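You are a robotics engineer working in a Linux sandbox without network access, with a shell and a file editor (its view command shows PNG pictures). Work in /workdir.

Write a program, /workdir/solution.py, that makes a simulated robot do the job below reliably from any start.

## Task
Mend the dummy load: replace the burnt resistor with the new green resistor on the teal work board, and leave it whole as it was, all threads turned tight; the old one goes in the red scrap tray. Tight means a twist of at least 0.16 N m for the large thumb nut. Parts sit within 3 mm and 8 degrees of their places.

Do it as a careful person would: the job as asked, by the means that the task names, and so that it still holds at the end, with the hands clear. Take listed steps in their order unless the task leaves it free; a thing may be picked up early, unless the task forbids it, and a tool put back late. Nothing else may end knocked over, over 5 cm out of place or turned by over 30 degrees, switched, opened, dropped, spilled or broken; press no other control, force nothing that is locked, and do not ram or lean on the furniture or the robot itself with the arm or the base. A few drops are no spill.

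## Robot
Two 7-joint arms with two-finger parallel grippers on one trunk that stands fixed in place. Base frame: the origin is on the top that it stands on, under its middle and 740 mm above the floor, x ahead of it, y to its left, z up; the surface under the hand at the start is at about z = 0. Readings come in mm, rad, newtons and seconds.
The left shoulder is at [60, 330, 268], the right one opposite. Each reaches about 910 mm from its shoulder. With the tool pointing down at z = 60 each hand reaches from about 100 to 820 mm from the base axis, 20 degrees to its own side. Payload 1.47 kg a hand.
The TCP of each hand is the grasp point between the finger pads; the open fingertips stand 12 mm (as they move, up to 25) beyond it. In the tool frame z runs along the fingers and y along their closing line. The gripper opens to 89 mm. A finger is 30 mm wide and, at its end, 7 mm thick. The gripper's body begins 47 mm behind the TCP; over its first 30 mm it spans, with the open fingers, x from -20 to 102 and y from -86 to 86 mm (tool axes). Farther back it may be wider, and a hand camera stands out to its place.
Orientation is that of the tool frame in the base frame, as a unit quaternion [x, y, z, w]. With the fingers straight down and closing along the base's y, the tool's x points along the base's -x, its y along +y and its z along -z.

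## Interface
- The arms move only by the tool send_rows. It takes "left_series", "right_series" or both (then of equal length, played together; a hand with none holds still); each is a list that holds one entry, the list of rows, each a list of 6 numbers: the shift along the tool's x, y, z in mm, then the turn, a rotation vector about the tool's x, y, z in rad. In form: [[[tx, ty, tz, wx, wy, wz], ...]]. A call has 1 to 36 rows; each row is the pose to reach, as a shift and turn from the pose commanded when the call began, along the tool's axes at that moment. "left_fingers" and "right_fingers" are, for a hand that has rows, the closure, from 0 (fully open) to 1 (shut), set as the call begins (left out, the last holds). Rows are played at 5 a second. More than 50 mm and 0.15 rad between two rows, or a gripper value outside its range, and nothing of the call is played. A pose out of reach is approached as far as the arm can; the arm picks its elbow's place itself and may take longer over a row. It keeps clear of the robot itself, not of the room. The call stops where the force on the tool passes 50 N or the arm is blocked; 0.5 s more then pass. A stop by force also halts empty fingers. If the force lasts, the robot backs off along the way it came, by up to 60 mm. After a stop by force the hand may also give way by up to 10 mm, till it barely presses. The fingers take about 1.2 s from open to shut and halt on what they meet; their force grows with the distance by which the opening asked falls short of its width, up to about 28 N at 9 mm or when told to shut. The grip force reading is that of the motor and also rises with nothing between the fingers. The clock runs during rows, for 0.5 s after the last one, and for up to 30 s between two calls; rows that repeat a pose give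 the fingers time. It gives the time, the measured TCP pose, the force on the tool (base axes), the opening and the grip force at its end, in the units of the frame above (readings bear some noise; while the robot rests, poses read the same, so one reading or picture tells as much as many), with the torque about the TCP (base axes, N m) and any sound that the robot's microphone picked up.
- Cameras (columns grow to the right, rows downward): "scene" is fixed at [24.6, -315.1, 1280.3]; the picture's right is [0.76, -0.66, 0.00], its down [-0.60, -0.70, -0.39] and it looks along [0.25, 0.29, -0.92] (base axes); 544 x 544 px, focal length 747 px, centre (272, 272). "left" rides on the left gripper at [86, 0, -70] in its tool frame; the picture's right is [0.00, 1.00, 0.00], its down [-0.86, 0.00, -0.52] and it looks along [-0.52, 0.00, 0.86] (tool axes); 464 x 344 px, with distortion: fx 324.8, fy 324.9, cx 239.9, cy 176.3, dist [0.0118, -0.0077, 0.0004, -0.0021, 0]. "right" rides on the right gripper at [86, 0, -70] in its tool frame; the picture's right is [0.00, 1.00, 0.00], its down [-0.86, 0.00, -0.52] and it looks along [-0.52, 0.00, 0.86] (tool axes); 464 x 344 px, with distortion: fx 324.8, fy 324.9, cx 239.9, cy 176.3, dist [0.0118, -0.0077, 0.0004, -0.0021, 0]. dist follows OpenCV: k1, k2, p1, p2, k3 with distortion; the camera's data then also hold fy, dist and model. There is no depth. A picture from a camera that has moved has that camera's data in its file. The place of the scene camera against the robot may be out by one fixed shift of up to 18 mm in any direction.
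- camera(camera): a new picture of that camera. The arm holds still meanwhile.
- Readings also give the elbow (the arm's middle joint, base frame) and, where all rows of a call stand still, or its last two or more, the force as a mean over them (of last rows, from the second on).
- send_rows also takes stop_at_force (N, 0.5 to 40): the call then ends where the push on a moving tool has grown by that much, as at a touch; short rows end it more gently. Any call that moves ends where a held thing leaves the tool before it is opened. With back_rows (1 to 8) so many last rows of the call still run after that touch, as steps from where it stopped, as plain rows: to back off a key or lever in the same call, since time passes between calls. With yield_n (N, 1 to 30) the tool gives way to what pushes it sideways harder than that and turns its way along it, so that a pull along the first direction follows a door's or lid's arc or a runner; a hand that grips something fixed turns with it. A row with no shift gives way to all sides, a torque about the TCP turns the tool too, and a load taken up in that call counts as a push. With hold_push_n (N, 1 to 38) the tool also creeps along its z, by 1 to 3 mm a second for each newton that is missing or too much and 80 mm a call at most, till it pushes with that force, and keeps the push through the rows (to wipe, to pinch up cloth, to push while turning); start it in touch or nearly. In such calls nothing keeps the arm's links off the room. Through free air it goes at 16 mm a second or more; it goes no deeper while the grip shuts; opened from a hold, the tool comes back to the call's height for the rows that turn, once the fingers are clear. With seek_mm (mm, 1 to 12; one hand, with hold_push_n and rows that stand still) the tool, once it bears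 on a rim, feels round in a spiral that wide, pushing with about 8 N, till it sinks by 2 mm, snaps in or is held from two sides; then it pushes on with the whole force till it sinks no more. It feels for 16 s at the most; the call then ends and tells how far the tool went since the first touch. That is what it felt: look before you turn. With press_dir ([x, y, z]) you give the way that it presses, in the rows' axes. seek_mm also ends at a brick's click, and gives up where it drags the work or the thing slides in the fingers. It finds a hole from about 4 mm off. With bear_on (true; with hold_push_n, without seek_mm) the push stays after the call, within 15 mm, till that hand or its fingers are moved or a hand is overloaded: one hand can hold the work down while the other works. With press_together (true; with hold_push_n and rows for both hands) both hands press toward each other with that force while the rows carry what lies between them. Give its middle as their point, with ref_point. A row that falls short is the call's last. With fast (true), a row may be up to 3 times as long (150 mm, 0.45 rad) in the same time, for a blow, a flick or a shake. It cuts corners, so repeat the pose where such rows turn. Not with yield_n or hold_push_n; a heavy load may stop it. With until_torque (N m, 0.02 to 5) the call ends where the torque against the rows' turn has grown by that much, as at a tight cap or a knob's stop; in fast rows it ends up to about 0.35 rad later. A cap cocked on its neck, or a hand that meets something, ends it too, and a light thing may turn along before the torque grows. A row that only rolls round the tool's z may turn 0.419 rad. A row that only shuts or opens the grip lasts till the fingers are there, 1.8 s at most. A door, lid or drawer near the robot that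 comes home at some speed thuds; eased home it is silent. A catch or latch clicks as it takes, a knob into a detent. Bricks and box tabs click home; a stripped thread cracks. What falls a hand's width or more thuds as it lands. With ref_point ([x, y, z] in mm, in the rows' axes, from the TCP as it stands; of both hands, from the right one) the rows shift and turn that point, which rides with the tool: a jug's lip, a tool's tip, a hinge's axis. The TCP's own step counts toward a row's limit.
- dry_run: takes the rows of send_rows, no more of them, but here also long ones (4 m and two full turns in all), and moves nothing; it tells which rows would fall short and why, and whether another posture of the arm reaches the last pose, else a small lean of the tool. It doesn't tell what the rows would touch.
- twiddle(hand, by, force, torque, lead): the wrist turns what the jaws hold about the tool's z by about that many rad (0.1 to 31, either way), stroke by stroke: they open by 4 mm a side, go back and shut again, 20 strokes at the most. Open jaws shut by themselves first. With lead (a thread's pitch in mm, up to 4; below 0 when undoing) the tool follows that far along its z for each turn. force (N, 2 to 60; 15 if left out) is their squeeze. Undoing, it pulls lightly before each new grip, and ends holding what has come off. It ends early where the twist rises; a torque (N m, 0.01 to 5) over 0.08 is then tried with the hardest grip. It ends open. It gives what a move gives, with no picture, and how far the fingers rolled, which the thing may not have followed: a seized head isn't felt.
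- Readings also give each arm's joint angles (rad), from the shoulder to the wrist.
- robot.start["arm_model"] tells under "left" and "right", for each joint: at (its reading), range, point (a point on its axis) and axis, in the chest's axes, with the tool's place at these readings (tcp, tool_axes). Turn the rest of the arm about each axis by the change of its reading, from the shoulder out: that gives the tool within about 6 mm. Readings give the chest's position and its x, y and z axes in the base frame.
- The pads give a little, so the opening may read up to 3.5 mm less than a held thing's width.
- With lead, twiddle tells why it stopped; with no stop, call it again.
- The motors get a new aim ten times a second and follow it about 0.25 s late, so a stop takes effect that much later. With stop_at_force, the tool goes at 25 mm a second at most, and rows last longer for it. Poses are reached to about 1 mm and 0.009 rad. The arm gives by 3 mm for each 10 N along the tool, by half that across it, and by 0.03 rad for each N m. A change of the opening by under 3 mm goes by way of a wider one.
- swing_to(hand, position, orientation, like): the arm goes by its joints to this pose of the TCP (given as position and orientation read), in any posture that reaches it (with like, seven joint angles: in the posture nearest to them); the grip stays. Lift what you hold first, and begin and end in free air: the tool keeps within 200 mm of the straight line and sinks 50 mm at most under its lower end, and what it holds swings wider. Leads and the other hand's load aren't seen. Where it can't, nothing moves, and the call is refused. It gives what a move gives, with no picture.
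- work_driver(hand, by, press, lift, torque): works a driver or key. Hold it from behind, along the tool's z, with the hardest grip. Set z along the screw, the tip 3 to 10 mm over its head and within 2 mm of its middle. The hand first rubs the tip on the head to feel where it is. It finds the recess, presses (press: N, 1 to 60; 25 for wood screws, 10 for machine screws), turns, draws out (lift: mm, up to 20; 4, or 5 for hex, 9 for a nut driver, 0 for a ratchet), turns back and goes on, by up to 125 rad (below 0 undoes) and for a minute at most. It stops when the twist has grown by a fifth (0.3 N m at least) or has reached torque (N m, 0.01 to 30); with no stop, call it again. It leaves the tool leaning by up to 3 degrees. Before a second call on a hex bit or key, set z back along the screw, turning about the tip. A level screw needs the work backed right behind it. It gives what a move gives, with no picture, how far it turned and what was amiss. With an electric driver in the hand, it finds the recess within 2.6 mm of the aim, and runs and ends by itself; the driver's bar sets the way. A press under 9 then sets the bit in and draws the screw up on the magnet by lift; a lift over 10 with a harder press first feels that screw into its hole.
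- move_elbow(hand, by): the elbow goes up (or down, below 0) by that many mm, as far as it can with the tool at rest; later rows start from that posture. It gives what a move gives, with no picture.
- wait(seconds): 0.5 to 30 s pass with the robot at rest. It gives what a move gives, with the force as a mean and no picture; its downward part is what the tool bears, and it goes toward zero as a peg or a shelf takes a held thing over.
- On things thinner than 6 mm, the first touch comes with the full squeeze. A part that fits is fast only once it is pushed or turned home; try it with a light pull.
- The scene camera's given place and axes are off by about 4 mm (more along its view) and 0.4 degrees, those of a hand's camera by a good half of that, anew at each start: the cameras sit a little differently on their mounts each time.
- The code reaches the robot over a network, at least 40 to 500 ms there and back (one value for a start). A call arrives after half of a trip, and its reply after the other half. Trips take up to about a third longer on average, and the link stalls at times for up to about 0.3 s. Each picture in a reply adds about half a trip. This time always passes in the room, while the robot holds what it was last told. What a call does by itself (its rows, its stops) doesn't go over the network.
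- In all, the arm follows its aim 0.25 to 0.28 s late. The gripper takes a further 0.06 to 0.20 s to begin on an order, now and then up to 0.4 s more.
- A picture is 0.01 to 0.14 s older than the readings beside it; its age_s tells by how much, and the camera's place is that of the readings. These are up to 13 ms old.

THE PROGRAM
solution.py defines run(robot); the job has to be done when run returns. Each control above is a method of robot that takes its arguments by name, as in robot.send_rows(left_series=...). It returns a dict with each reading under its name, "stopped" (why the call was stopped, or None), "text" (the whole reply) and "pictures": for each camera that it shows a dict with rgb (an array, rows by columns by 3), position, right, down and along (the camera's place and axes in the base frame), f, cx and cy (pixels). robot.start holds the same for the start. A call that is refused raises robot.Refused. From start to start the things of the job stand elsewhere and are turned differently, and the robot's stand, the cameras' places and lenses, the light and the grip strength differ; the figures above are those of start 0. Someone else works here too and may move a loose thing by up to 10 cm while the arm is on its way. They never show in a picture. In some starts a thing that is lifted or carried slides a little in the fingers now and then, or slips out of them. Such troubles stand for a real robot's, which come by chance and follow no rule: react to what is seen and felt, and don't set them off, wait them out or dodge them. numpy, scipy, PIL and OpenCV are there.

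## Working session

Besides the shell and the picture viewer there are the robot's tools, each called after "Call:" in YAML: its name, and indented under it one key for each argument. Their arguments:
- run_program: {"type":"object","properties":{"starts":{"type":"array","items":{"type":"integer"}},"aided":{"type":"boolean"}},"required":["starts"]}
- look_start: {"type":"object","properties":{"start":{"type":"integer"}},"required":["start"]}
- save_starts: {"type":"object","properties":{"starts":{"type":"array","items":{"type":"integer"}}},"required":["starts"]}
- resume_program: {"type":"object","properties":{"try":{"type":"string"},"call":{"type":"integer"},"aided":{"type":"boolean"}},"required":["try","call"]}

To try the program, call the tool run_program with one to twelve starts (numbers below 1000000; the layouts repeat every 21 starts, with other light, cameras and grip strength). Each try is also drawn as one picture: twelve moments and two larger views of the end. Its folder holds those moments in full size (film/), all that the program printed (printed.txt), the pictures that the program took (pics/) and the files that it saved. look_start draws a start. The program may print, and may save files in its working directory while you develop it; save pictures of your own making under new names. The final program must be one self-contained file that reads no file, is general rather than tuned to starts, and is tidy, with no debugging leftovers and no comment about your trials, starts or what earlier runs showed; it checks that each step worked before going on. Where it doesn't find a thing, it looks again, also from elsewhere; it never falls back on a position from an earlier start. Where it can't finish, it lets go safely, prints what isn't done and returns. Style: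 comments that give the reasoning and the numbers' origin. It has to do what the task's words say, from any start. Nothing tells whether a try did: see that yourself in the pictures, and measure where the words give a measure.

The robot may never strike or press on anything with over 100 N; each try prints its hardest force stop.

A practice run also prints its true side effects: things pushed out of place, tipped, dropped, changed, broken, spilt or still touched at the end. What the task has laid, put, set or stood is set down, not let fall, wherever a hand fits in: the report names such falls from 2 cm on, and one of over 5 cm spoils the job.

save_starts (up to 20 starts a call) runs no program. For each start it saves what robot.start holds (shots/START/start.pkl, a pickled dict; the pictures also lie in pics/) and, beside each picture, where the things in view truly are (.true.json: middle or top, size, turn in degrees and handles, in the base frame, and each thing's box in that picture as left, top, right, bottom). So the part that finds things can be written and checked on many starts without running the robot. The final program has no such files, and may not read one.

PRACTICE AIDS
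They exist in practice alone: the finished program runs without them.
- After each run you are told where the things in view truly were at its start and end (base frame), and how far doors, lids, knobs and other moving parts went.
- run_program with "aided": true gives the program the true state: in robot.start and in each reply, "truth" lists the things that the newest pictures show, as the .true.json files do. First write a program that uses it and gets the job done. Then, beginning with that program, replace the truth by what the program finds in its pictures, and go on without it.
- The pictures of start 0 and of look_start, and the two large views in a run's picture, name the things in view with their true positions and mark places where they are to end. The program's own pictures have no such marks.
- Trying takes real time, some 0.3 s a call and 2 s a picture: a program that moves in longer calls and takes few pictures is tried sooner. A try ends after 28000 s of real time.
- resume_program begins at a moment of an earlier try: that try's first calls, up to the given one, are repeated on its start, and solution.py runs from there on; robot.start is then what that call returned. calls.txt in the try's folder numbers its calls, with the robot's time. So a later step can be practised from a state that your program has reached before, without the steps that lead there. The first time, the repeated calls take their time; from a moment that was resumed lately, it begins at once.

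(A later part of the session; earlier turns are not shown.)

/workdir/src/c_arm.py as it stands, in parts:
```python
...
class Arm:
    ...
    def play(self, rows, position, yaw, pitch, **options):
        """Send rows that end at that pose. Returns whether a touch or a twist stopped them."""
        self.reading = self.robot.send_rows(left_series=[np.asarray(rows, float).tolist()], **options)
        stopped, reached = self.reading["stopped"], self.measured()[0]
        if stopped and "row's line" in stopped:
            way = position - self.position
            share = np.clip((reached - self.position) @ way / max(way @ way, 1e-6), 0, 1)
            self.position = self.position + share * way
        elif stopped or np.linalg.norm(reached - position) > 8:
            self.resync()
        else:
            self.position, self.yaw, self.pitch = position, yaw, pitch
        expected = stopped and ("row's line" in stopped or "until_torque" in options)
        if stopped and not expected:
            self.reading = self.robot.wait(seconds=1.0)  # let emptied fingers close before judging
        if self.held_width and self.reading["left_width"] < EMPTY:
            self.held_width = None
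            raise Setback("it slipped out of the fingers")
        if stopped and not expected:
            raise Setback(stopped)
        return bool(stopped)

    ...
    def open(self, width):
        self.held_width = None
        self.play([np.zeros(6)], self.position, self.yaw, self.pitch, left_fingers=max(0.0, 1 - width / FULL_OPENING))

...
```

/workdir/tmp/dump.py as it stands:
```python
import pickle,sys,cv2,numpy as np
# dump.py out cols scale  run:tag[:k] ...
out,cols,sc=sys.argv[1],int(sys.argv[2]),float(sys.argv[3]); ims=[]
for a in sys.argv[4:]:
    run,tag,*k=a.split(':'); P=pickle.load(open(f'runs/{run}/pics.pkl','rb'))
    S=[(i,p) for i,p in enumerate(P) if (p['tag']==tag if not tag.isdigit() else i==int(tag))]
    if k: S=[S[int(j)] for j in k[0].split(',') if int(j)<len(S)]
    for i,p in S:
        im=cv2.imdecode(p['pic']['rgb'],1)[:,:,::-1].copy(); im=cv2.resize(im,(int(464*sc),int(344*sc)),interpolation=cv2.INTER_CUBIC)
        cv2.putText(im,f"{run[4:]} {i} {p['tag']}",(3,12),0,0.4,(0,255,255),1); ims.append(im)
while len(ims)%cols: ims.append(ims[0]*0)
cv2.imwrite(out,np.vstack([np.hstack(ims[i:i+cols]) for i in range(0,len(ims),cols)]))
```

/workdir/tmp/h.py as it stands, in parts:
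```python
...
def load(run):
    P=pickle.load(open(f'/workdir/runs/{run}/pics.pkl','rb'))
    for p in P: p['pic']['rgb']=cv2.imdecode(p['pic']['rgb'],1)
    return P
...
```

Call:
run_program:
  starts: [24,10,23,25,28,30]
  aided: true

```text
start 24: the program ran to its end; ended at 1417 s after 788 calls; force stops 0; side effects: none; picture: runs/015_start24/film.png
truly, at the start (base frame, mm): green resistor middle [404.0, 270.0, 41.0], turned -74.0 degrees; vented cover middle [364.0, 136.0, 68.0], turned -90.0 degrees; large thumb nut middle [364.0, 179.0, 110.0], turned -90.0 degrees; large thumb nut middle [364.0, 93.0, 110.0], turned -90.0 degrees; red scrap tray top [401.0, -61.0, 13.0], turned -33.0 degrees; folded blue t-shirt middle [582.0, 587.0, 29.0], turned -89.0 degrees; red scrap tray middle [401.0, -61.0, 22.0], turned 147.0 degrees; orange t-shirt middle [278.0, 598.0, 51.0], its own corners (two of the hem, then the upper outer ends) [[279.0, 684.0, 1.0], [250.0, 646.0, 2.0], [187.0, 520.0, 1.0], [207.0, 664.0, 1.0]], the middle of its top edge [241.0, 544.0, 77.0], 11% lying open; folded blue t-shirt middle [588.0, 594.0, 10.0], turned -91.0 degrees; dummy load base middle [364.0, 128.0, 64.0], turned -90.0 degrees; teal work board middle [374.0, 136.0, 12.0], turned -90.0 degrees; dummy load leaflet middle [654.0, 119.0, 133.0], turned -92.0 degrees; green t-shirt middle [329.0, -318.0, 42.0], its own corners (two of the hem, then the upper outer ends) [[293.0, -197.0, 2.0], [195.0, -351.0, 11.0], [265.0, -376.0, 11.0], [343.0, -264.0, 1.0]], the middle of its top edge [277.0, -423.0, 8.0], 12% lying open
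truly, at the end (base frame, mm): green resistor middle [364.0, 198.0, 65.0], turned -92.0 degrees; green resistor middle [364.0, 160.0, 65.0], turned -90.0 degrees; green resistor middle [381.0, -41.0, 23.0], turned 165.0 degrees; green resistor middle [364.0, 74.0, 65.0], turned -90.0 degrees; vented cover middle [349.0, 331.0, 44.0], turned -2.0 degrees; large thumb nut middle [241.0, 41.0, 16.0], turned 41.0 degrees; large thumb nut middle [310.0, 100.0, 21.0], turned 153.0 degrees; burnt resistor middle [463.0, 105.0, 41.0], turned -60.0 degrees; dummy load base middle [364.0, 128.0, 64.0], turned -90.0 degrees; teal work board middle [374.0, 136.0, 12.0], turned -90.0 degrees; red scrap tray middle [401.0, -61.0, 22.0], turned 147.0 degrees; green t-shirt middle [329.0, -318.0, 42.0], its own corners (two of the hem, then the upper outer ends) [[293.0, -197.0, 2.0], [195.0, -351.0, 11.0], [265.0, -376.0, 11.0], [343.0, -264.0, 1.0]], the middle of its top edge [277.0, -423.0, 8.0], 12% lying open
FAILED second nut the second nut did not get there in 8 tries
FAILED new resistor no free spot for the new resistor is in reach
FAILED burnt resistor it slipped out of the fingers
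wall 2015 sim 1417 pics 161

start 10: the program ran to its end; ended at 1919 s after 1029 calls; force stops 0; side effects: load burnt was dropped, not set down; picture: runs/015_start10/film.png
truly, at the start (base frame, mm): green resistor middle [224.0, 97.0, 41.0], turned 153.0 degrees; vented cover middle [314.0, 36.0, 68.0], turned -90.0 degrees; large thumb nut middle [314.0, 79.0, 110.0], turned -90.0 degrees; large thumb nut middle [314.0, -7.0, 110.0], turned -90.0 degrees; red scrap tray top [223.0, -205.0, 13.0], turned 166.0 degrees; red scrap tray middle [223.0, -205.0, 22.0], turned -14.0 degrees; dummy load base middle [314.0, 28.0, 64.0], turned -90.0 degrees; dummy load leaflet middle [608.0, 31.0, 133.0], turned -92.0 degrees; teal work board middle [324.0, 36.0, 12.0], turned -90.0 degrees; green t-shirt middle [279.0, -418.0, 42.0], its own corners (two of the hem, then the upper outer ends) [[243.0, -297.0, 2.0], [145.0, -451.0, 11.0], [215.0, -476.0, 11.0], [293.0, -364.0, 1.0]], the middle of its top edge [227.0, -523.0, 8.0], 12% lying open; folded blue t-shirt middle [532.0, 487.0, 29.0], turned -89.0 degrees; orange t-shirt middle [228.0, 498.0, 51.0], its own corners (two of the hem, then the upper outer ends) [[229.0, 584.0, 1.0], [200.0, 546.0, 2.0], [137.0, 420.0, 1.0], [157.0, 564.0, 1.0]], the middle of its top edge [191.0, 444.0, 77.0], 11% lying open; folded blue t-shirt middle [538.0, 494.0, 10.0], turned -91.0 degrees
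truly, at the end (base frame, mm): green resistor middle [314.0, 98.0, 65.0], turned -90.0 degrees; green resistor middle [314.0, 60.0, 65.0], turned -90.0 degrees; green resistor middle [193.0, -78.0, 19.0], turned 0.0 degrees; green resistor middle [314.0, -26.0, 65.0], turned -90.0 degrees; vented cover middle [336.0, 234.0, 44.0], turned 0.0 degrees; large thumb nut middle [348.0, -174.0, 21.0], turned 135.0 degrees; large thumb nut middle [408.0, -104.0, 21.0], turned 180.0 degrees; burnt resistor middle [317.0, 37.0, 65.0], turned -167.0 degrees; red scrap tray top [223.0, -205.0, 13.0], turned 166.0 degrees; red scrap tray middle [223.0, -205.0, 22.0], turned -14.0 degrees; dummy load base middle [314.0, 28.0, 64.0], turned -90.0 degrees; teal work board middle [324.0, 36.0, 12.0], turned -90.0 degrees; green t-shirt middle [279.0, -418.0, 42.0], its own corners (two of the hem, then the upper outer ends) [[243.0, -297.0, 2.0], [145.0, -451.0, 11.0], [215.0, -476.0, 11.0], [293.0, -364.0, 1.0]], the middle of its top edge [227.0, -523.0, 8.0], 12% lying open; dummy load leaflet middle [608.0, 31.0, 133.0], turned -92.0 degrees
FAILED second nut the second nut did not get there in 8 tries
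FAILED new resistor the new resistor did not get there in 8 tries
FAILED burnt resistor the burnt resistor is nowhere to be seen
FAILED first nut the first nut did not get there in 8 tries
wall 2461 sim 1919 pics 223

start 23: the program ran to its end; ended at 1707 s after 911 calls; force stops 0; side effects: load burnt was dropped, not set down; picture: runs/015_start23/film.png
truly, at the start (base frame, mm): green resistor middle [271.0, 153.0, 41.0], turned -107.0 degrees; vented cover middle [364.0, 136.0, 68.0], turned -90.0 degrees; large thumb nut middle [364.0, 179.0, 110.0], turned -90.0 degrees; large thumb nut middle [364.0, 93.0, 110.0], turned -90.0 degrees; red scrap tray top [397.0, -49.0, 13.0], turned 100.0 degrees; red scrap tray middle [397.0, -49.0, 22.0], turned -80.0 degrees; dummy load base middle [364.0, 128.0, 64.0], turned -90.0 degrees; teal work board middle [374.0, 136.0, 12.0], turned -90.0 degrees; dummy load leaflet middle [652.0, 113.0, 133.0], turned -90.0 degrees; green t-shirt middle [329.0, -318.0, 42.0], its own corners (two of the hem, then the upper outer ends) [[293.0, -197.0, 2.0], [195.0, -351.0, 11.0], [265.0, -376.0, 11.0], [343.0, -264.0, 1.0]], the middle of its top edge [277.0, -423.0, 8.0], 12% lying open; orange t-shirt middle [278.0, 598.0, 51.0], its own corners (two of the hem, then the upper outer ends) [[279.0, 684.0, 1.0], [250.0, 646.0, 2.0], [187.0, 520.0, 1.0], [207.0, 664.0, 1.0]], the middle of its top edge [241.0, 544.0, 77.0], 11% lying open
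truly, at the end (base frame, mm): green resistor middle [364.0, 198.0, 65.0], turned -90.0 degrees; green resistor middle [364.0, 160.0, 65.0], turned -90.0 degrees; green resistor middle [364.0, 74.0, 65.0], turned -90.0 degrees; vented cover middle [368.0, 330.0, 44.0], turned 0.0 degrees; large thumb nut middle [466.0, -51.0, 16.0], turned 10.0 degrees; large thumb nut middle [456.0, 139.0, 16.0], turned 157.0 degrees; burnt resistor middle [455.0, 109.0, 19.0], turned -89.0 degrees; red scrap tray top [397.0, -49.0, 13.0], turned 99.0 degrees; red scrap tray middle [397.0, -49.0, 22.0], turned -81.0 degrees; dummy load leaflet middle [652.0, 113.0, 133.0], turned -90.0 degrees; dummy load base middle [364.0, 128.0, 64.0], turned -90.0 degrees; teal work board middle [374.0, 136.0, 12.0], turned -90.0 degrees; green t-shirt middle [329.0, -318.0, 42.0], its own corners (two of the hem, then the upper outer ends) [[293.0, -197.0, 2.0], [195.0, -351.0, 11.0], [265.0, -376.0, 11.0], [343.0, -264.0, 1.0]], the middle of its top edge [277.0, -423.0, 8.0], 12% lying open
FAILED second nut the second nut did not get there in 8 tries
FAILED new resistor the new resistor did not get there in 8 tries
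FAILED burnt resistor no free spot for the burnt resistor is in reach
FAILED first nut there is no room on the board for the first nut
wall 2113 sim 1707 pics 184

start 25: the program ran to its end; ended at 2037 s after 1015 calls; force stops 0; side effects: load burnt was dropped, not set down; picture: runs/015_start25/film.png
truly, at the start (base frame, mm): green resistor middle [263.0, 20.0, 41.0], turned 32.0 degrees; vented cover middle [364.0, 36.0, 68.0], turned -90.0 degrees; large thumb nut middle [364.0, 79.0, 110.0], turned -90.0 degrees; large thumb nut middle [364.0, -7.0, 110.0], turned -90.0 degrees; red scrap tray top [219.0, -124.0, 13.0], turned -1.0 degrees; dummy load base middle [364.0, 28.0, 64.0], turned -90.0 degrees; dummy load leaflet middle [655.0, 46.0, 133.0], turned -89.0 degrees; teal work board middle [374.0, 36.0, 12.0], turned -90.0 degrees; red scrap tray middle [219.0, -124.0, 22.0], turned 179.0 degrees; green t-shirt middle [329.0, -418.0, 42.0], its own corners (two of the hem, then the upper outer ends) [[293.0, -297.0, 2.0], [195.0, -451.0, 11.0], [265.0, -476.0, 11.0], [343.0, -364.0, 1.0]], the middle of its top edge [277.0, -523.0, 8.0], 12% lying open; folded blue t-shirt middle [582.0, 487.0, 29.0], turned -89.0 degrees; orange t-shirt middle [278.0, 498.0, 51.0], its own corners (two of the hem, then the upper outer ends) [[279.0, 584.0, 1.0], [250.0, 546.0, 2.0], [187.0, 420.0, 1.0], [207.0, 564.0, 1.0]], the middle of its top edge [241.0, 444.0, 77.0], 11% lying open; folded blue t-shirt middle [588.0, 494.0, 10.0], turned -91.0 degrees
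truly, at the end (base frame, mm): green resistor middle [364.0, 98.0, 65.0], turned -91.0 degrees; green resistor middle [364.0, 60.0, 65.0], turned -90.0 degrees; green resistor middle [242.0, -35.0, 19.0], turned -10.0 degrees; green resistor middle [364.0, -26.0, 65.0], turned -90.0 degrees; vented cover middle [372.0, 229.0, 44.0], turned 0.0 degrees; large thumb nut middle [386.0, -142.0, 16.0], turned -149.0 degrees; large thumb nut middle [469.0, -70.0, 16.0], turned 29.0 degrees; burnt resistor middle [532.0, 120.0, 19.0], turned 180.0 degrees; red scrap tray top [219.0, -124.0, 13.0], turned -1.0 degrees; red scrap tray middle [219.0, -124.0, 22.0], turned 179.0 degrees; dummy load base middle [364.0, 28.0, 64.0], turned -90.0 degrees; teal work board middle [374.0, 36.0, 12.0], turned -90.0 degrees; green t-shirt middle [329.0, -418.0, 42.0], its own corners (two of the hem, then the upper outer ends) [[293.0, -297.0, 2.0], [195.0, -451.0, 11.0], [265.0, -476.0, 11.0], [343.0, -364.0, 1.0]], the middle of its top edge [277.0, -523.0, 8.0], 12% lying open; dummy load leaflet middle [655.0, 46.0, 133.0], turned -89.0 degrees
FAILED second nut the second nut did not get there in 8 tries
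FAILED new resistor the new resistor did not get there in 8 tries
FAILED burnt resistor the burnt resistor did not get there in 8 tries
wall 2419 sim 2037 pics 229

start 28: the program ran to its end; ended at 2879 s after 1475 calls; force stops 0; side effects: none; picture: runs/015_start28/film.png
truly, at the start (base frame, mm): green resistor middle [447.0, -40.0, 41.0], turned -38.0 degrees; vented cover middle [364.0, -14.0, 68.0], turned -90.0 degrees; large thumb nut middle [364.0, 29.0, 110.0], turned -90.0 degrees; large thumb nut middle [364.0, -57.0, 110.0], turned -90.0 degrees; red scrap tray top [217.0, -215.0, 13.0], turned -120.0 degrees; red scrap tray middle [217.0, -215.0, 22.0], turned 60.0 degrees; dummy load base middle [364.0, -22.0, 64.0], turned -90.0 degrees; teal work board middle [374.0, -14.0, 12.0], turned -90.0 degrees; green t-shirt middle [329.0, -468.0, 42.0], its own corners (two of the hem, then the upper outer ends) [[293.0, -347.0, 2.0], [195.0, -501.0, 11.0], [265.0, -526.0, 11.0], [343.0, -414.0, 1.0]], the middle of its top edge [277.0, -573.0, 8.0], 12% lying open; dummy load leaflet middle [662.0, -4.0, 133.0], turned -91.0 degrees
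truly, at the end (base frame, mm): vented cover middle [379.0, 184.0, 44.0], turned -4.0 degrees; large thumb nut middle [266.0, -130.0, 16.0], turned 161.0 degrees; large thumb nut middle [244.0, -108.0, 21.0], turned -179.0 degrees; burnt resistor middle [376.0, -156.0, 19.0], turned -89.0 degrees; red scrap tray top [217.0, -215.0, 13.0], turned -120.0 degrees; red scrap tray middle [217.0, -215.0, 22.0], turned 60.0 degrees; dummy load base middle [364.0, -22.0, 64.0], turned -90.0 degrees; teal work board middle [374.0, -14.0, 12.0], turned -90.0 degrees; green t-shirt middle [329.0, -468.0, 42.0], its own corners (two of the hem, then the upper outer ends) [[293.0, -347.0, 2.0], [195.0, -501.0, 11.0], [265.0, -526.0, 11.0], [343.0, -414.0, 1.0]], the middle of its top edge [277.0, -573.0, 8.0], 12% lying open; dummy load leaflet middle [662.0, -4.0, 133.0], turned -91.0 degrees
FAILED second nut the second nut did not get there in 8 tries
FAILED new resistor the new resistor did not get there in 8 tries
FAILED burnt resistor the burnt resistor did not get there in 8 tries
FAILED first nut there is no room on the board for the first nut
wall 3531 sim 2879 pics 305

start 30: the program ran to its end; ended at 1184 s after 667 calls; force stops 0; side effects: none; picture: runs/015_start30/film.png
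truly, at the start (base frame, mm): green resistor middle [433.0, 95.0, 41.0], turned -176.0 degrees; vented cover middle [364.0, 36.0, 68.0], turned -90.0 degrees; large thumb nut middle [364.0, 79.0, 110.0], turned -90.0 degrees; large thumb nut middle [364.0, -7.0, 110.0], turned -90.0 degrees; red scrap tray top [229.0, -161.0, 13.0], turned 101.0 degrees; dummy load base middle [364.0, 28.0, 64.0], turned -90.0 degrees; red scrap tray middle [229.0, -161.0, 22.0], turned -79.0 degrees; teal work board middle [374.0, 36.0, 12.0], turned -90.0 degrees; green t-shirt middle [329.0, -418.0, 42.0], its own corners (two of the hem, then the upper outer ends) [[293.0, -297.0, 2.0], [195.0, -451.0, 11.0], [265.0, -476.0, 11.0], [343.0, -364.0, 1.0]], the middle of its top edge [277.0, -523.0, 8.0], 12% lying open; dummy load leaflet middle [666.0, 57.0, 133.0], turned -89.0 degrees; orange t-shirt middle [278.0, 498.0, 51.0], its own corners (two of the hem, then the upper outer ends) [[279.0, 584.0, 1.0], [250.0, 546.0, 2.0], [187.0, 420.0, 1.0], [207.0, 564.0, 1.0]], the middle of its top edge [241.0, 444.0, 77.0], 11% lying open
truly, at the end (base frame, mm): green resistor middle [364.0, 98.0, 65.0], turned -90.0 degrees; green resistor middle [364.0, 60.0, 65.0], turned -90.0 degrees; green resistor middle [377.0, -92.0, 19.0], turned 5.0 degrees; green resistor middle [364.0, -26.0, 65.0], turned -90.0 degrees; vented cover middle [380.0, 232.0, 44.0], turned 0.0 degrees; large thumb nut middle [389.0, -142.0, 16.0], turned 22.0 degrees; large thumb nut middle [464.0, -82.0, 16.0], turned 74.0 degrees; burnt resistor middle [229.0, -161.0, 45.0], turned -79.0 degrees; red scrap tray top [229.0, -161.0, 13.0], turned 101.0 degrees; red scrap tray middle [229.0,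 -161.0, 22.0], turned -79.0 degrees; dummy load base middle [364.0, 28.0, 64.0], turned -90.0 degrees; teal work board middle [374.0, 36.0, 12.0], turned -90.0 degrees; green t-shirt middle [329.0, -418.0, 42.0], its own corners (two of the hem, then the upper outer ends) [[293.0, -297.0, 2.0], [195.0, -451.0, 11.0], [265.0, -476.0, 11.0], [343.0, -364.0, 1.0]], the middle of its top edge [277.0, -523.0, 8.0], 12% lying open; dummy load leaflet middle [666.0, 57.0, 133.0], turned -89.0 degrees
FAILED second nut there is no room on the board for the second nut
FAILED new resistor the new resistor did not get there in 8 tries
FAILED first nut the first nut is out of reach
wall 1540 sim 1184 pics 122
```

```bash
cd /workdir; for d in runs/015_*; do echo "## $d"; grep "^DROP\|^RESULT" $d/log.txt | sed 's/\.0\b//g' | cut -c1-170; done
```

```text
## runs/015_start10
DROP second nut pitch [227.2  -5.   18.4] -> [([371, -149, 16], 0), ([231, 44, 16], 0)]
RESULT ok second nut [([371, -149, 16], 0), ([227, -8, 16], 0)] t 89
DROP second nut edge [292.3 102.3 103. ] -> [([371, -149, 16], 0), ([244, 101, 21], 90)]
RESULT FAILED second nut the second nut did not get there in 8 tries
RESULT FAILED new resistor the new resistor did not get there in 8 tries
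DROP burnt resistor socket150 [313.8  11.9  65. ] -> [([317, 37, 65], 0)]
RESULT FAILED burnt resistor the burnt resistor is nowhere to be seen
DROP first nut edge [291.9 109.9  33. ] -> [([293, 182, 16], 0), ([408, -104, 21], 90)]
RESULT ok first nut [([348, -148, 16], 0), ([408, -104, 21], 90)] t 145
DROP first nut edge [358.3  11.8  33. ] -> [([381, 65, 21], 90), ([408, -104, 21], 90)]
RESULT FAILED first nut the first nut did not get there in 8 tries
## runs/015_start23
DROP second nut pitch [282.8  54.2  18.4] -> [([438, 210, 16], 0), ([301, 21, 21], 90)]
RESULT FAILED second nut the second nut did not get there in 8 tries
DROP new resistor row150 [355.   75.7  33. ] -> [([313, 89, 36], 127)]
RESULT FAILED new resistor the new resistor did not get there in 8 tries
DROP burnt resistor side150 [378.1 112.   65. ] -> [([452, 111, 19], 90)]
RESULT FAILED burnt resistor no free spot for the burnt resistor is in reach
DROP first nut edge [341.4  69.2  33. ] -> [([344, 60, 45], 90), ([456, 139, 16], 180)]
RESULT FAILED first nut there is no room on the board for the first nut
## runs/015_start24
DROP second nut pitch [276.3 101.1  18.4] -> [([252, -8, 16], 0), ([310, 100, 21], 90)]
RESULT FAILED second nut the second nut did not get there in 8 tries
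DROP new resistor side90 [326.6 112.6  65. ] -> [([282, 281, 19], 90)]
RESULT FAILED new resistor no free spot for the new resistor is in reach
RESULT FAILED burnt resistor it slipped out of the fingers
DROP first nut edge [343.7 197.5  33. ] -> [([117, 89, 7], 0), ([310, 100, 21], 90)]
RESULT ok first nut [([252, 41, 16], 0), ([310, 100, 21], 90)] t 155
DROP first nut edge [371.5 198.4  33. ] -> [([439, 186, 16], 0), ([310, 100, 21], 90)]
RESULT ok first nut [([241, 41, 16], 0), ([310, 100, 21], 90)] t 83
## runs/015_start25
DROP second nut pitch [265.6 109.7  18.4] -> [([386, -142, 16], 0), ([281, 128, 16], 180)]
RESULT FAILED second nut the second nut did not get there in 8 tries
DROP new resistor fast55 [464.   44.1  33. ] -> [([464, 72, 41], 0)]
RESULT ok new resistor [([277, 50, 41], 0)] t 92
DROP new resistor side150 [408.2  12.4  65. ] -> [([457, 13, 19], 90)]
RESULT FAILED new resistor the new resistor did not get there in 8 tries
DROP burnt resistor fast150 [463.9  66.8  33. ] -> [([501, 115, 19], 90)]
RESULT FAILED burnt resistor the burnt resistor did not get there in 8 tries
DROP first nut edge [342.6 114.1  33. ] -> [([342, 115, 40], 0), ([469, -70, 16], 180)]
RESULT ok first nut [([385, -142, 16], 0), ([469, -70, 16], 180)] t 148
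DROP first nut edge [387.2  -1.8  33. ] -> [([387, -2, 40], 0), ([469, -70, 16], 180)]
RESULT ok first nut [([386, -142, 16], 0), ([469, -70, 16], 180)] t 114
## runs/015_start28
DROP second nut pitch [279.3 -22.9  18.4] -> [([447, 49, 16], 0), ([317, -59, 21], 90)]
RESULT FAILED second nut the second nut did not get there in 8 tries
DROP new resistor side90 [391.8 -37.9  65. ] -> [([439, -33, 19], 90)]
RESULT ok new resistor [([280, -10, 41], 180)] t 178
DROP new resistor row150 [349.2 -38.7  33. ] -> [([231, 31, 19], 90)]
RESULT ok new resistor [([280, -23, 41], 0)] t 230
DROP new resistor socket90 [365.  -38.2  65. ] -> [([259, -89, 19], 90)]
RESULT ok new resistor [([459, -24, 41], 180)] t 275
DROP new resistor socket150 [363.6 -39.   65. ] -> [([370, -40, 70], 167)]
RESULT ok new resistor [([279, -22, 41], 180)] t 121
DROP new resistor side150 [406.2 -38.2  65. ] -> [([465, -37, 19], 90)]
RESULT ok new resistor [([459, -24, 41], 180)] t 171
DROP new resistor row150 [369.4  57.5  33. ] -> [([435, 120, 19], 90)]
RESULT FAILED new resistor the new resistor did not get there in 8 tries
DROP burnt resistor row150 [357.3  43.1  33. ] -> [([295, 5, 41], 180)]
RESULT ok burnt resistor [([217, -216, 45], 180)] t 88
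DROP burnt resistor side150 [378. -38.  65.] -> [([504, 26, 19], 90)]
RESULT FAILED burnt resistor the burnt resistor did not get there in 8 tries
DROP first nut pitch [279.3 -22.9  18.4] -> [([266, -88, 16], 0), ([244, -109, 21], 90)]
RESULT ok first nut [([267, 62, 16], 0), ([244, -109, 21], 90)] t 104
DROP first nut edge [404.9  50.3  33. ] -> [([430, 67, 16], 180), ([244, -109, 21], 90)]
RESULT FAILED first nut there is no room on the board for the first nut
## runs/015_start30
DROP second nut pitch [281.9  27.2  18.4] -> [([389, -141, 16], 0), ([274, -60, 16], 0)]
RESULT ok second nut [([389, -141, 16], 0), ([451, 2, 16], 0)] t 90
DROP second nut edge [408.2  47.6 103. ] -> [([389, -141, 16], 0), ([508, 21, 16], 180)]
RESULT FAILED second nut there is no room on the board for the second nut
DROP new resistor socket90 [363.  11.  65.] -> [([512, 140, 19], 90)]
RESULT FAILED new resistor the new resistor did not get there in 8 tries
RESULT FAILED first nut the first nut is out of reach
```

```bash
cd /workdir; awk '/^DROP new/{f=1} f' runs/015_start30/log.txt | grep "^DROP\|^RESULT\|SETBACK\|grasp\|spot\|heard" | sed 's/\.0\b//g' | cut -c1-200 | head -50
```

```text
DROP new resistor socket90 [363.  11.  65.] -> [([512, 140, 19], 90)]
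  grasp new resistor [512.3 139.8  18.3] [-0.55, 0.83, 0] off [-11.9  -7.9  20.7] yaw -146 pitch -15 down -15 w 64 err [ 0.3 -0.2 -0.7] tilt 90
SETBACK The new resistor: it has to be stood up first. Trying again.
  spot new resistor [377.9 -92.8  18.4] yaw -90 pitch -15
  grasp new resistor [376.3 -92.   18.3] [-1, -0.01, -0] off [ 0.  0. 18.] yaw -89 pitch 0 down 0 w 64 err [ 0.3  0.  -0.7] tilt 90
SETBACK The new resistor: it has to be stood up first. Trying again.
  spot new resistor [377.9 -92.8  18.3] yaw -90 pitch 0
  grasp new resistor [378.8 -91.9  18.3] [1, 0, 0] off [ 0.  0. 18.] yaw -90 pitch 0 down 0 w 64 err [-0.2  1.1 -0.7] tilt 90
SETBACK The new resistor: it has to be stood up first. Trying again.
  spot new resistor [377.9 -92.8  18.3] yaw -90 pitch 0
  grasp new resistor [378.5 -92.7  18.3] [1, -0.02, -0] off [ 0.  0. 18.] yaw -91 pitch 0 down 0 w 64 err [ 0.5  0.3 -0.7] tilt 90
SETBACK The new resistor: it has to be stood up first. Trying again.
  spot new resistor [377.9 -92.8  18.4] yaw -90 pitch 0
  grasp new resistor [377.4 -93.   18.3] [-1, 0.01, -0] off [ 0.  0. 18.] yaw -91 pitch 0 down 0 w 64 err [ 0.4 -0.  -0.7] tilt 90
  grasp new resistor [376.8 -93.7  21.5] [-0.99, -0.02, 0.11] off [ 0.1 -6.2 18. ] yaw 91 pitch 20 down 20 w 66 err [-0.2 -0.7  2.5] tilt 90
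SETBACK The new resistor: it has to be stood up first. Trying again.
  spot new resistor [257.9 -44.8  21.8] yaw -90 pitch 20
  grasp new resistor [463.8  53.4  18.3] [-0.02, 1, 0] off [ 0.  0. 18.] yaw 1 pitch 0 down 0 w 64 err [ 0.8 -0.6 -0.7] tilt 90
SETBACK The new resistor: it has to be stood up first. Trying again.
  spot new resistor [377.9 -92.8  18.4] yaw -90 pitch 0
  grasp new resistor [378.1 -91.3  18.3] [1, -0.05, -0] off [ 0.  0. 18.] yaw -93 pitch 0 down 0 w 64 err [ 0.1  0.7 -0.7] tilt 90
SETBACK The new resistor: it has to be stood up first. Trying again.
  spot new resistor [377.9 -92.8  18.3] yaw -90 pitch 0
  grasp new resistor [376.8 -91.9  18.3] [-1, -0, 0] off [ 0.  0. 18.] yaw -90 pitch 0 down 0 w 64 err [-0.2  0.1 -0.7] tilt 90
SETBACK The new resistor: it has to be stood up first. Trying again.
RESULT FAILED new resistor the new resistor did not get there in 8 tries
  spot new resistor [377.9 -92.8  18.3] yaw -90 pitch 0
  !! grasp Trouble('the first nut is out of reach')
RESULT FAILED first nut the first nut is out of reach
```

```bash
cd /workdir; for r in 23 24; do echo "## $r"; awk '/^DROP second/{f=1} /^RESULT FAILED/{if(f)exit} f' runs/015_start$r/log.txt | grep "^DROP\|^RESULT\|SETBACK\|grasp\|spot\|heard\|fingers': 1.0" | sed 's/\.0\b//g; s/send_rows//' | cut -c1-170 | head -24; done; python3 - <<'E'
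import pickle
P=pickle.load(open('/workdir/runs/015_start30/pics.pkl','rb'))
print({t['name']:t for p in P[:3] for t in p['truth'] if 'leaflet' in t['name'] or 'blue' in t['name']})
E
```

```text
## 23
DROP second nut pitch [282.8  54.2  18.4] -> [([438, 210, 16], 0), ([301, 21, 21], 90)]
  grasp second nut [300.2  19.4  21.5] [-0.3, -0.95, 0] off [ 0.  0. 18.] yaw -107 pitch 0 down 0 w 25 err [-0.8 -1.6  0.5] tilt 90
#169 t330  {'left_fingers': 1} p [301.   20.8  37.1] yaw -107 q7 -0.9 F [0.9 0.3 0.2] Tz 0.02 w 24.1 
SETBACK The second nut: it has to be stood up first. Trying again.
  spot cover [366.8 330.2  79. ] yaw -0 pitch 0
  spot second nut [282.8  -5.8  21.5] yaw -90 pitch 0
  grasp second nut [282.   -5.7  21.5] [-0.01, -1, -0] off [ 0.  0. 18.] yaw -91 pitch 0 down 0 w 25 err [ 0.  -2.7  0.5] tilt 90
#192 t371.7  {'left_fingers': 1} p [282.   -6.6  40.9] yaw -91 q7 -0.5 F [ 0.  -0.2  0.7] Tz 0.01 w 23.9 
SETBACK The second nut: it has to be stood up first. Trying again.
  spot cover [366.8 330.2  79. ] yaw -0 pitch 0
  spot second nut [438.8 138.2  21.5] yaw -0 pitch 0
  grasp second nut [440.1 137.1  21.5] [1, 0.01, -0] off [ 0.  0. 18.] yaw 1 pitch 0 down 0 w 25 err [2.1 0.1 0.5] tilt 90
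#215 t412.4  {'left_fingers': 1} p [437.6 137.2  40.8] yaw 1 q7 0.5 F [-0.1 -0.7  0.3] Tz 0.01 w 23.9 
SETBACK The second nut: it has to be stood up first. Trying again.
  spot cover [366.8 330.2  79. ] yaw -0 pitch 0
  spot second nut [282.8  -5.8  21.5] yaw -90 pitch 0
  grasp second nut [283.1  -8.1  21.5] [-0.01, -1, -0] off [ 0.  0. 18.] yaw -91 pitch 0 down 0 w 25 err [ 0.1 -2.1  0.5] tilt 90
#238 t457.7  {'left_fingers': 1} p [282.8  -7.7  41.7] yaw -90 q7 -0.5 F [ 0.5 -0.6 -0.5] Tz -0.03 w 24.1 
SETBACK The second nut: it has to be stood up first. Trying again.
  spot cover [366.8 330.2  79. ] yaw -0 pitch 0
  spot second nut [438.8 138.2  21.5] yaw -0 pitch 0
  grasp second nut [438.9 137.6  21.5] [1, 0.02, 0] off [ 0.  0. 18.] yaw 1 pitch 0 down -0 w 25 err [ 2.9 -0.4  0.5] tilt 90
#261 t498.6  {'left_fingers': 1} p [439.3 136.4  39.7] yaw 1 q7 0.6 F [-0.1  0.4  0.7] Tz 0.03 w 24.1 
SETBACK The second nut: it has to be stood up first. Trying again.
## 24
DROP second nut pitch [276.3 101.1  18.4] -> [([252, -8, 16], 0), ([310, 100, 21], 90)]
  grasp second nut [311.  101.8  21.5] [0.43, 0.9, 0] off [ 0.  0. 18.] yaw -26 pitch 0 down 0 w 9 err [1.  1.8 0.5] tilt 90
  grasp second nut [311.  102.   21.5] [0.46, 0.89, 0] off [ 0.3 -0.2 20.6] yaw -28 pitch -30 down -30 w 9 err [1.  2.  0.5] tilt 90
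  grasp second nut [311.4 101.8  21.5] [0.47, 0.88, 0] off [ 0.  0. 18.] yaw -28 pitch 0 down 0 w 9 err [1.4 1.8 0.5] tilt 90
SETBACK The second nut: the fingers could not get round it. Trying again.
  grasp second nut [311.4 101.2  21.5] [0.43, 0.9, 0] off [ 0.  0. 18.] yaw -116 pitch 0 down 0 w 25 err [1.4 1.2 0.5] tilt 90
  grasp second nut [310.9 101.9  21.5] [0.46, 0.89, -0] off [ 0.3 -0.2 20.6] yaw -27 pitch -30 down -30 w 9 err [0.9 1.9 0.5] tilt 90
  grasp second nut [311.2 101.9  21.5] [0.45, 0.89, -0] off [-2.7 -5.5 18.1] yaw 63 pitch 20 down 20 w 25 err [1.2 1.9 0.5] tilt 90
SETBACK The second nut: the fingers could not get round it. Trying again.
  grasp second nut [311.4 101.9  21.5] [0.45, 0.89, -0] off [ 0.  0. 18.] yaw -27 pitch 0 down 0 w 9 err [1.4 1.9 0.5] tilt 90
  grasp second nut [311.3 101.6  21.5] [0.45, 0.89, -0] off [ 2.1  4.2 17.5] yaw 63 pitch -15 down -15 w 25 err [1.3 1.6 0.5] tilt 90
  grasp second nut [311.2 101.9  21.5] [0.41, 0.91, -0] off [ 0.  0. 18.] yaw -114 pitch 0 down 0 w 25 err [1.2 1.9 0.5] tilt 90
SETBACK The second nut: the fingers could not get round it. Trying again.
  grasp second nut [311.4 101.7  21.5] [0.46, 0.89, -0] off [ 0.3 -0.2 20.6] yaw -27 pitch -30 down -30 w 9 err [1.4 1.7 0.5] tilt 90
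  grasp second nut [310.8 101.8  21.5] [0.45, 0.89, 0] off [-2.8 -5.5 18.1] yaw 63 pitch 20 down 20 w 25 err [0.8 1.8 0.5] tilt 90
  grasp second nut [311.2 101.8  21.5] [0.47, 0.88, 0] off [ 0.  0. 18.] yaw -28 pitch 0 down 0 w 9 err [1.2 1.8 0.5] tilt 90
SETBACK The second nut: the fingers could not get round it. Trying again.
  grasp second nut [311.2 101.7  21.5] [0.46, 0.89, 0] off [ 2.1  4.1 17.5] yaw 63 pitch -15 down -15 w 25 err [1.2 1.7 0.5] tilt 90
  grasp second nut [311.5 101.8  21.5] [0.43, 0.9, 0] off [ 0.  0. 18.] yaw -115 pitch 0 down 0 w 25 err [1.5 1.8 0.5] tilt 90
  grasp second nut [311.2 101.6  21.5] [0.45, 0.9, -0] off [ 0.3 -0.2 20.6] yaw -26 pitch -30 down -30 w 9 err [1.2 1.6 0.5] tilt 90
SETBACK The second nut: the fingers could not get round it. Trying again.
  grasp second nut [311.1 101.4  21.5] [0.45, 0.89, -0] off [-2.8 -5.5 18.1] yaw 63 pitch 20 down 20 w 25 err [1.1 1.4 0.5] tilt 90
  grasp second nut [310.9 101.4  21.5] [0.46, 0.89, -0] off [ 0.  0. 18.] yaw -27 pitch 0 down 0 w 9 err [0.9 1.4 0.5] tilt 90
  grasp second nut [311.1 101.8  21.5] [0.45, 0.89, 0] off [ 2.1  4.2 17.5] yaw 63 pitch -15 down -15 w 25 err [1.1 1.8 0.5] tilt 90
{'dummy load leaflet': {'name': 'dummy load leaflet', 'centre': [666.0, 57.0, 133.0], 'size': [420.0, 193.0, 265.0], 'yaw': -89.0, 'tilt': 0, 'foot_top_z': [0.0, 265.0]}}
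```

```bash
cd /workdir; for r in 10 23 25; do echo "## $r"; awk '/^RESULT FAILED second/{f=1} /^RESULT FAILED new/{if(f)exit} f' runs/015_start$r/log.txt | grep "^DROP\|^RESULT\|SETBACK\|grasp new\|spot new\|heard" | sed 's/\.0\b//g; s/send_rows//; s/resistor//' | cut -c1-150 | tail -n +2 | head -16; done
```

```text
## 10
  grasp new  [168.1  88.5  18.3] [1, 0.1, 0] off [-21.9  -2.1  20.7] yaw 5 pitch -15 down -15 w 19 err [ 0.1  0.5 -0.7] tilt 91
SETBACK The new : it has to be stood up first. Trying again.
  spot new  [191.2 -77.   18.4] yaw -90 pitch -15
  grasp new  [191.2 -79.3  18.3] [-0.02, 1, 0] off [-0.3 17.  18. ] yaw -89 pitch 0 down 0 w 19 err [ 0.2  0.7 -0.7] tilt 90
SETBACK The new : it has to be stood up first. Trying again.
  spot new  [203.2 -89.   18.4] yaw -90 pitch 0
  grasp new  [202.8 -90.1  18.4] [-0, 1, -0] off [-0.1 17.  18. ] yaw -90 pitch 0 down -0 w 19 err [-0.2 -0.1 -0.6] tilt 90
SETBACK The new : it has to be stood up first. Trying again.
  spot new  [203.2 -89.   18.4] yaw -90 pitch -0
  grasp new  [202.7 -90.3  18.3] [-0.01, 1, 0] off [-0.2 17.  18. ] yaw -89 pitch 0 down 0 w 19 err [-0.3  0.7 -0.7] tilt 90
SETBACK The new : it has to be stood up first. Trying again.
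  spot new  [191.2 -77.   18.4] yaw -90 pitch 0
  grasp new  [191.1 -77.5  18.3] [-0.01, 1, -0] off [-0.1 17.  18. ] yaw -90 pitch 0 down 0 w 19 err [ 0.1  0.5 -0.7] tilt 90
SETBACK The new : it has to be stood up first. Trying again.
  spot new  [203.2 -89.   18.3] yaw -90 pitch 0
  grasp new  [204.  -89.8  18.3] [-0, 1, 0] off [-0. 17. 18.] yaw -90 pitch 0 down 0 w 19 err [-0.   0.2 -0.7] tilt 90
## 23
  grasp new  [271.4 153.5  41. ] [0, 0, 1] off [ 0.  0. 35.] yaw -175 pitch 0 down 0 w 19 err [0.4 0.5 0. ] tilt 0
SETBACK The new : it slipped out of the fingers. Trying again.
  grasp new  [271.5 151.9  41. ] [0, 0, 1] off [ 0.  0. 35.] yaw -175 pitch 0 down 0 w 19 err [ 0.5 -0.1  0. ] tilt 0
DROP new  row150 [355.   75.7  33. ] -> [([313, 89, 36], 127)]
  grasp new  [314.   89.   33.1] [0.87, -0.02, 0.5] off [-19.4   0.4   8.9] yaw -181 pitch -15 down 15 w 19 err [ 1.   0.  -2.9] tilt 127
SETBACK The new : it has to be stood up first. Trying again.
  spot new  [234.8 -41.8  18.3] yaw -90 pitch 15
  grasp new  [229.6 -41.8  18.3] [0.06, -1, -0] off [ 0.  0. 18.] yaw 4 pitch 0 down 0 w 64 err [-1.4 -0.8 -0.7] tilt 90
SETBACK The new : it has to be stood up first. Trying again.
  spot new  [450.8  66.2  18.3] yaw -0 pitch 0
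#468 t852.5  {'stop_at_force': 4} p [449.   67.2 171.5] yaw -0 q7 0.6 F [ 0.1  1.5 -0.2] Tz 0 w 0.2 ['heard: thud', 'stopped in row 2 (left hand): the
SETBACK The new : it slipped out of the fingers. Trying again.
  grasp new  [448.8  68.   18.3] [0.09, -1, -0] off [ 0.  0. 18.] yaw 5 pitch 0 down 0 w 64 err [-0.2 -0.  -0.7] tilt 90
SETBACK The new : it has to be stood up first. Trying again.
  spot new  [450.8  66.2  18.4] yaw -0 pitch 0
  grasp new  [450.9  67.3  18.3] [0.01, 1, -0] off [ 0.  0. 18.] yaw -1 pitch 0 down 0 w 64 err [-0.1  0.3 -0.7] tilt 90
## 25
  grasp new  [262.7  20.   41. ] [0, 0, 1] off [ 0.  0. 35.] yaw -102 pitch 0 down 0 w 19 err [-0.3 -0.   0. ] tilt 0
DROP new  fast55 [464.   44.1  33. ] -> [([464, 72, 41], 0)]
  grasp new  [464.   71.8  41. ] [0, 0, 1] off [ 0.  0. 35.] yaw -167 pitch 0 down 0 w 19 err [ 0.  -0.2  0. ] tilt 0
  spot new  [277.6  49.7  41. ] yaw -45 pitch 0
RESULT ok new  [([277, 50, 41], 0)] t 92
  grasp new  [277.1  50.4  41. ] [0, 0, 1] off [ 0.  0. 35.] yaw -164 pitch 0 down 0 w 19 err [0.1 0.4 0. ] tilt 0
#439 t884.8  {'left_fingers': 0.53} p [407.5  12.5 217.2] yaw -90 q7 -0.3 F [ 0.2 -0.6  0.3] Tz 0 w 42.6 ['heard: thud']
DROP new  side150 [408.2  12.4  65. ] -> [([457, 13, 19], 90)]
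  grasp new  [457.2  13.   18.3] [1, 0.01, 0] off [-17.   -0.2  18. ] yaw 1 pitch 0 down 0 w 19 err [ 0.2 -0.  -0.7] tilt 90
SETBACK The new : it has to be stood up first. Trying again.
  spot new  [ 349.6 -118.3   18.4] yaw -90 pitch 0
  grasp new  [ 349.7 -117.9   18.4] [-0.01, 1, -0] off [-0.1 17.  18. ] yaw -90 pitch 0 down -0 w 19 err [-0.3  0.1 -0.6] tilt 90
SETBACK The new : it has to be stood up first. Trying again.
  spot new  [ 349.6 -106.3   18.3] yaw -90 pitch -0
  grasp new  [ 349.4 -107.    18.3] [0.01, 1, 0] off [ 0.2 17.  18. ] yaw -91 pitch 0 down 0 w 19 err [ 0.4  0.  -0.7] tilt 90
SETBACK The new : it has to be stood up first. Trying again.
```

```bash
cd /workdir; awk '/^DROP second/{f=1} f' runs/015_start24/log.txt | sed 's/\.0\b//g; s/send_rows//' | cut -c1-210 | sed -n '2,42p'; echo; grep -n -B6 "out of reach" runs/015_start30/log.txt | cut -c1-200 | head -12; awk '/^DROP burnt/{f=1} f' runs/015_start10/log.txt | grep "PIC\|cand" | head -8 | cut -c1-220
```

```text
#161 t301.3 swing_to {'hand': 'left'} p [333.7 130.3 415.6] yaw 2 q7 1.2 F [0.  0.8 0. ] Tz -0.02 w 42.1 
#162 t304.3  {} p [304.1 115.6 315.4] yaw -84 q7 -0.1 F [0.4 0.1 0.3] Tz 0 w 42.1 
#163 t307.4  {} p [276.4 100.6 215.5] yaw -170 q7 -1.3 F [ 0.6  0.5 -0.3] Tz 0.03 w 42.1 
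PIC 20 practice>trial>find>confirm
  cand second nut [('0.93/0.67', [311.2, 101.2, 21.5], [-0.47, -0.88, 0]), ('0.85/0.57', [310.7, 100.5, 21.3], [-0.08, -0.73, 0.68]), ('0.82/0.59', [310.1, 99.3, 21.3], [-0.17, 0.71, 0.68])] err [1.2 1.2 0.5] t
#165 t312.3  {} p [311.2 101.4 214.8] yaw -28 q7 0.8 F [ 0.2 -0.1 -0.9] Tz 0.01 w 42.1 
PIC 21 practice>trial>find>confirm
  cand second nut [('0.84/0.75', [311, 101.8, 21.5], [0.43, 0.9, 0]), ('0.79/0.41', [307.8, 99.7, 21.5], [-0.69, -0.73, 0]), ('0.65/0.48', [311.2, 103.4, 21.5], [0.98, -0.19, 0])] err [1.  1.8 0.5] tilt 90
  grasp second nut [311.  101.8  21.5] [0.43, 0.9, 0] off [ 0.  0. 18.] yaw -26 pitch 0 down 0 w 9 err [1.  1.8 0.5] tilt 90
#168 t314.2  {'left_fingers': np.float64(0.65)} p [311.1 101.5 214.6] yaw -28 q7 0.8 F [-0.5 -0.4  0. ] Tz 0 w 31.4 
#169 t315.3  {} p [311.1 101.5 215. ] yaw -26 q7 0.8 F [ 0.5 -0.4  0.4] Tz -0.02 w 31.4 
#170 t321.8  {'stop_at_force': 6} p [311.2 103.2  70.6] yaw -26 q7 0.8 F [-0.2 -0.9  0.1] Tz -0.02 w 31.4 
PIC 22 practice>trial>pick_up>reach_for>stays
  cand second nut [] 
#172 t323.9  {} p [311.4 102.4 214.6] yaw -26 q7 0.8 F [ 0.1 -1.   0.6] Tz -0.03 w 31.4 
PIC 23 practice>trial>pick_up>reach_for>find>confirm
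  cand second nut [('0.75/0.76', [311, 102, 21.5], [0.46, 0.89, 0]), ('0.75/0.75', [311, 102.1, 21.5], [0.46, 0.89, 0]), ('0.72/0.54', [304.5, 100.2, 21.5], [-0.46, -0.89, 0])] err [1.  2.  0.5] tilt 90
  grasp second nut [311.  102.   21.5] [0.46, 0.89, 0] off [ 0.3 -0.2 20.6] yaw -28 pitch -30 down -30 w 9 err [1.  2.  0.5] tilt 90
#175 t325.7  {'left_fingers': np.float64(0.65)} p [311.5 102.4 214.5] yaw -26 q7 0.8 F [-0.3  0.1 -1. ] Tz -0.01 w 31.4 
#176 t327.3  {} p [311.1 102.5 214.8] yaw -28 q7 0.5 F [-0.1  0.2  0. ] Tz -0.04 w 31.4 
#177 t333.1  {'stop_at_force': 6} p [310.5 102.4  95.9] yaw -28 q7 0.6 F [ 0.8 -0.1 -0.1] Tz 0.02 w 31.4 ["stopped in row 4 (left hand): the force on the tool changed by as much as was asked; the commanded pose
#178 t334.7  {} p [312.  101.8 214.7] yaw -28 q7 0.5 F [ 0.9 -0.5 -0.4] Tz -0.03 w 31.4 
#179 t336.3  {} p [311.4 101.8 214.6] yaw -28 q7 0.8 F [-0.2 -0.2 -0.4] Tz 0.01 w 31.4 
PIC 24 practice>trial>pick_up>reach_for>find>confirm
  cand second nut [('0.80/0.81', [311.4, 101.8, 21.5], [0.47, 0.88, 0]), ('0.80/0.80', [311.3, 101.9, 21.5], [0.48, 0.88, 0]), ('0.75/0.46', [307.6, 98.7, 21.5], [-0.58, -0.81, 0])] err [1.4 1.8 0.5] tilt 90
  grasp second nut [311.4 101.8  21.5] [0.47, 0.88, 0] off [ 0.  0. 18.] yaw -28 pitch 0 down 0 w 9 err [1.4 1.8 0.5] tilt 90
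#182 t337.7  {'left_fingers': np.float64(0.65)} p [311.5 101.7 214.6] yaw -28 q7 0.8 F [ 0.7  0.2 -0.1] Tz 0.01 w 31.4 
#183 t338.8  {} p [311.6 101.8 214.6] yaw -28 q7 0.7 F [-0.1 -0.3 -0.8] Tz 0.02 w 31.4 
#184 t345.3  {'stop_at_force': 6} p [311.6 101.3  70.3] yaw -28 q7 0.7 F [-0.4  0.5 -0.3] Tz 0.02 w 31.4 
PIC 25 practice>trial>pick_up>reach_for>stays
  cand second nut [] 
#186 t347.4  {} p [310.5 102.7 215.6] yaw -28 q7 0.7 F [ 0.3 -0.9 -0.2] Tz 0.01 w 31.4 
#187 t350.7  {} p [311.7 101.7 213.9] yaw -119 q7 -0.6 F [-0.2 -0.1  0.7] Tz 0 w 31.4 
PIC 26 practice>trial>pick_up>reach_for>find>confirm
  cand second nut [('1.03/0.69', [311.1, 101.5, 21.5], [0.42, 0.91, 0]), ('1.03/0.69', [311.1, 101.5, 21.5], [0.42, 0.91, 0]), ('0.98/0.63', [311, 100.9, 21.5], [-0.47, -0.88, 0])] err [1.1 1.5 0.5] tilt 90
  !! reach_for Setback('the fingers could not get round it')
  !! pick_up Setback('the fingers could not get round it')
SETBACK The second nut: the fingers could not get round it. Trying again.
#189 t352.3  {} p [311.6 101.3 213.8] yaw -115 q7 -0.5 F [-1.   0.3 -0.4] Tz -0.02 w 31.4 
PIC 27 practice>trial>find>confirm
  cand second nut [('1.03/0.74', [311.4, 101.2, 21.5], [0.43, 0.9, 0]), ('1.03/0.74', [311.4, 101.2, 21.5], [0.43, 0.9, 0]), ('0.99/0.64', [311.3, 100.7, 21.5], [-0.46, -0.89, 0])] err [1.4 1.2 0.5] tilt 90

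394-  !! lay_down Trouble('there is no room on the board for the second nut')
395-  spot cover [377.9 231.2  79. ] yaw -0 pitch 0
396-  !! spots Trouble('there is no room on the board for the second nut')
397-  !! lay_down Trouble('there is no room on the board for the second nut')
398-#302 t619.3 send_rows {'stop_at_force': 3} p [465.3 -90.   41.6] yaw -80 q7 -0.4 F [-0.1  1.7  0. ] Tz 0.01 w 24.6 ["stopped in row 6 (left hand): the force on the tool changed by as much as was a
399-#303 t620.8 send_rows {'left_fingers': 0.47} p [465.4 -89.9  41.6] yaw -80 q7 -0.4 F [ 0.  -0.3  0.7] Tz -0.02 w 47.0 
400:#304 t622.6 send_rows {} p [465.7 -90.3 207.4] yaw -79 q7 -0.5 F [ 0.3 -0.5 -0.3] Tz -0.02 w 47.0 ['left hand out of reach, approached as far as the arm can: row 5 (row 5: the arm is stretched; sh
--
774-#579 t1152.2 send_rows {} p [379.6 -91.6 214.7] yaw -90 q7 -0.1 F [ 0.  -1.1  0.7] Tz -0.03 w 85.9 
775-#580 t1153.3 send_rows {} p [379.6 -91.7 214.5] yaw -90 q7 -0.1 F [ 0.   0.4 -0.6] Tz -0.03 w 85.9 
776-PIC 118 practice>trial>stand_clear>empty_hand>lay_down>find>confirm
777-  cand new resistor [('0.99/0.70', [376.9, -92.0, 18.3], [-1.0, 0.01, -0.0]), ('0.99/0.70', [376.9, -92.0, 18.3], [-1.0, 0.0, 0.0]), ('0.99/0.70', [376.9, -92.0, 18.3], [1.0, -0.0, 0.0])] err [-0.
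PIC 130 practice>trial>find>confirm
  cand burnt resistor [('0.54/0.52', [114.0, 265.5, 24.1], [0.83, -0.24, 0.5]), ('0.55/0.46', [115.2, 265.5, 24.1], [0.1, -0.86, 0.5]), ('0.61/0.24', [102.4, 284.2, 9.3], [0.76, 0.65, 0.0])] err [-203.   228.5  -40.9] ti
PIC 131 practice>trial>find>confirm
  cand burnt resistor [] 
PIC 132 practice>trial>find>confirm
  cand burnt resistor [] 
PIC 133 practice>trial>find>find>confirm
  cand dummy load [('0.71/0.80', [314.0, 36.2, 33.0], [0.0, -1.0, 0.0])] err [ -0.    8.2 -31. ] tilt 0
```

```bash
cd /workdir; python3 tmp/dump.py tmp/m.png 3 1.0 015_start24:21 015_start24:22 015_start24:26 015_start24:28 015_start10:131 015_start10:133; sed -n '398,402p' runs/015_start30/log.txt | cut -c1-420;  grep -n -B12 "first nut is out of reach" runs/015_start30/log.txt | cut -c1-200 | head -14 | tail -7
```

```text
#302 t619.3 send_rows {'stop_at_force': 3} p [465.3 -90.   41.6] yaw -80 q7 -0.4 F [-0.1  1.7  0. ] Tz 0.01 w 24.6 ["stopped in row 6 (left hand): the force on the tool changed by as much as was asked; the commanded pose now lies on the row's line, as far along as the tool got"]
#303 t620.8 send_rows {'left_fingers': 0.47} p [465.4 -89.9  41.6] yaw -80 q7 -0.4 F [ 0.  -0.3  0.7] Tz -0.02 w 47.0 
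#304 t622.6 send_rows {} p [465.7 -90.3 207.4] yaw -79 q7 -0.5 F [ 0.3 -0.5 -0.3] Tz -0.02 w 47.0 ['left hand out of reach, approached as far as the arm can: row 5 (row 5: the arm is stretched; short by 28.0 mm and 0.0 rad)']
#305 t623.9 send_rows {} p [465.  -89.2 213.8] yaw -79 q7 -0.5 F [ 0.7  0.2 -0.2] Tz 0.02 w 47.0 
#306 t625.2 swing_to {'hand': 'left'} p [465.  -89.7 214.5] yaw -79 q7 -0.5 F [-0.2 -0.7  0.5] Tz 0.01 w 47.0 
786-  cand burnt resistor [('0.98/0.89', [211.7, -156.7, 45.4], [0.48, -0.12, 0.87]), ('0.96/0.85', [211.4, -158.2, 45.4], [0.49, -0.08, 0.87]), ('0.99/0.82', [211.9, -156.0, 45.4], [0.48, -0.14, 0.87
787-#588 t1163.5 swing_to {'hand': 'left'} p [ 279.4 -134.7  235.8] yaw -40 q7 1.0 F [-0.3  0.  -0.2] Tz -0.02 w 85.9 
788-#589 t1164.6 send_rows {} p [ 299.1 -133.5  233.8] yaw -47 q7 0.8 F [-0.5 -0.4  0.4] Tz -0.03 w 85.9 ['left hand out of reach, approached as far as the arm can: row 2 (row 2: joint 1 at its end (1
789-PIC 121 practice>trial>find>confirm
790-  cand first nut [('1.26/0.78', [389.2, -142.1, 18.4], [0.0, 0.0, 1.0]), ('1.26/0.76', [389.2, -142.1, 18.4], [0.0, 0.0, 1.0]), ('1.11/0.47', [389.2, -142.2, 21.3], [0.46, -0.57, 0.68])] err [ 0.2
791:  !! grasp Trouble('the first nut is out of reach')
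792:  !! reach_for Trouble('the first nut is out of reach')
```

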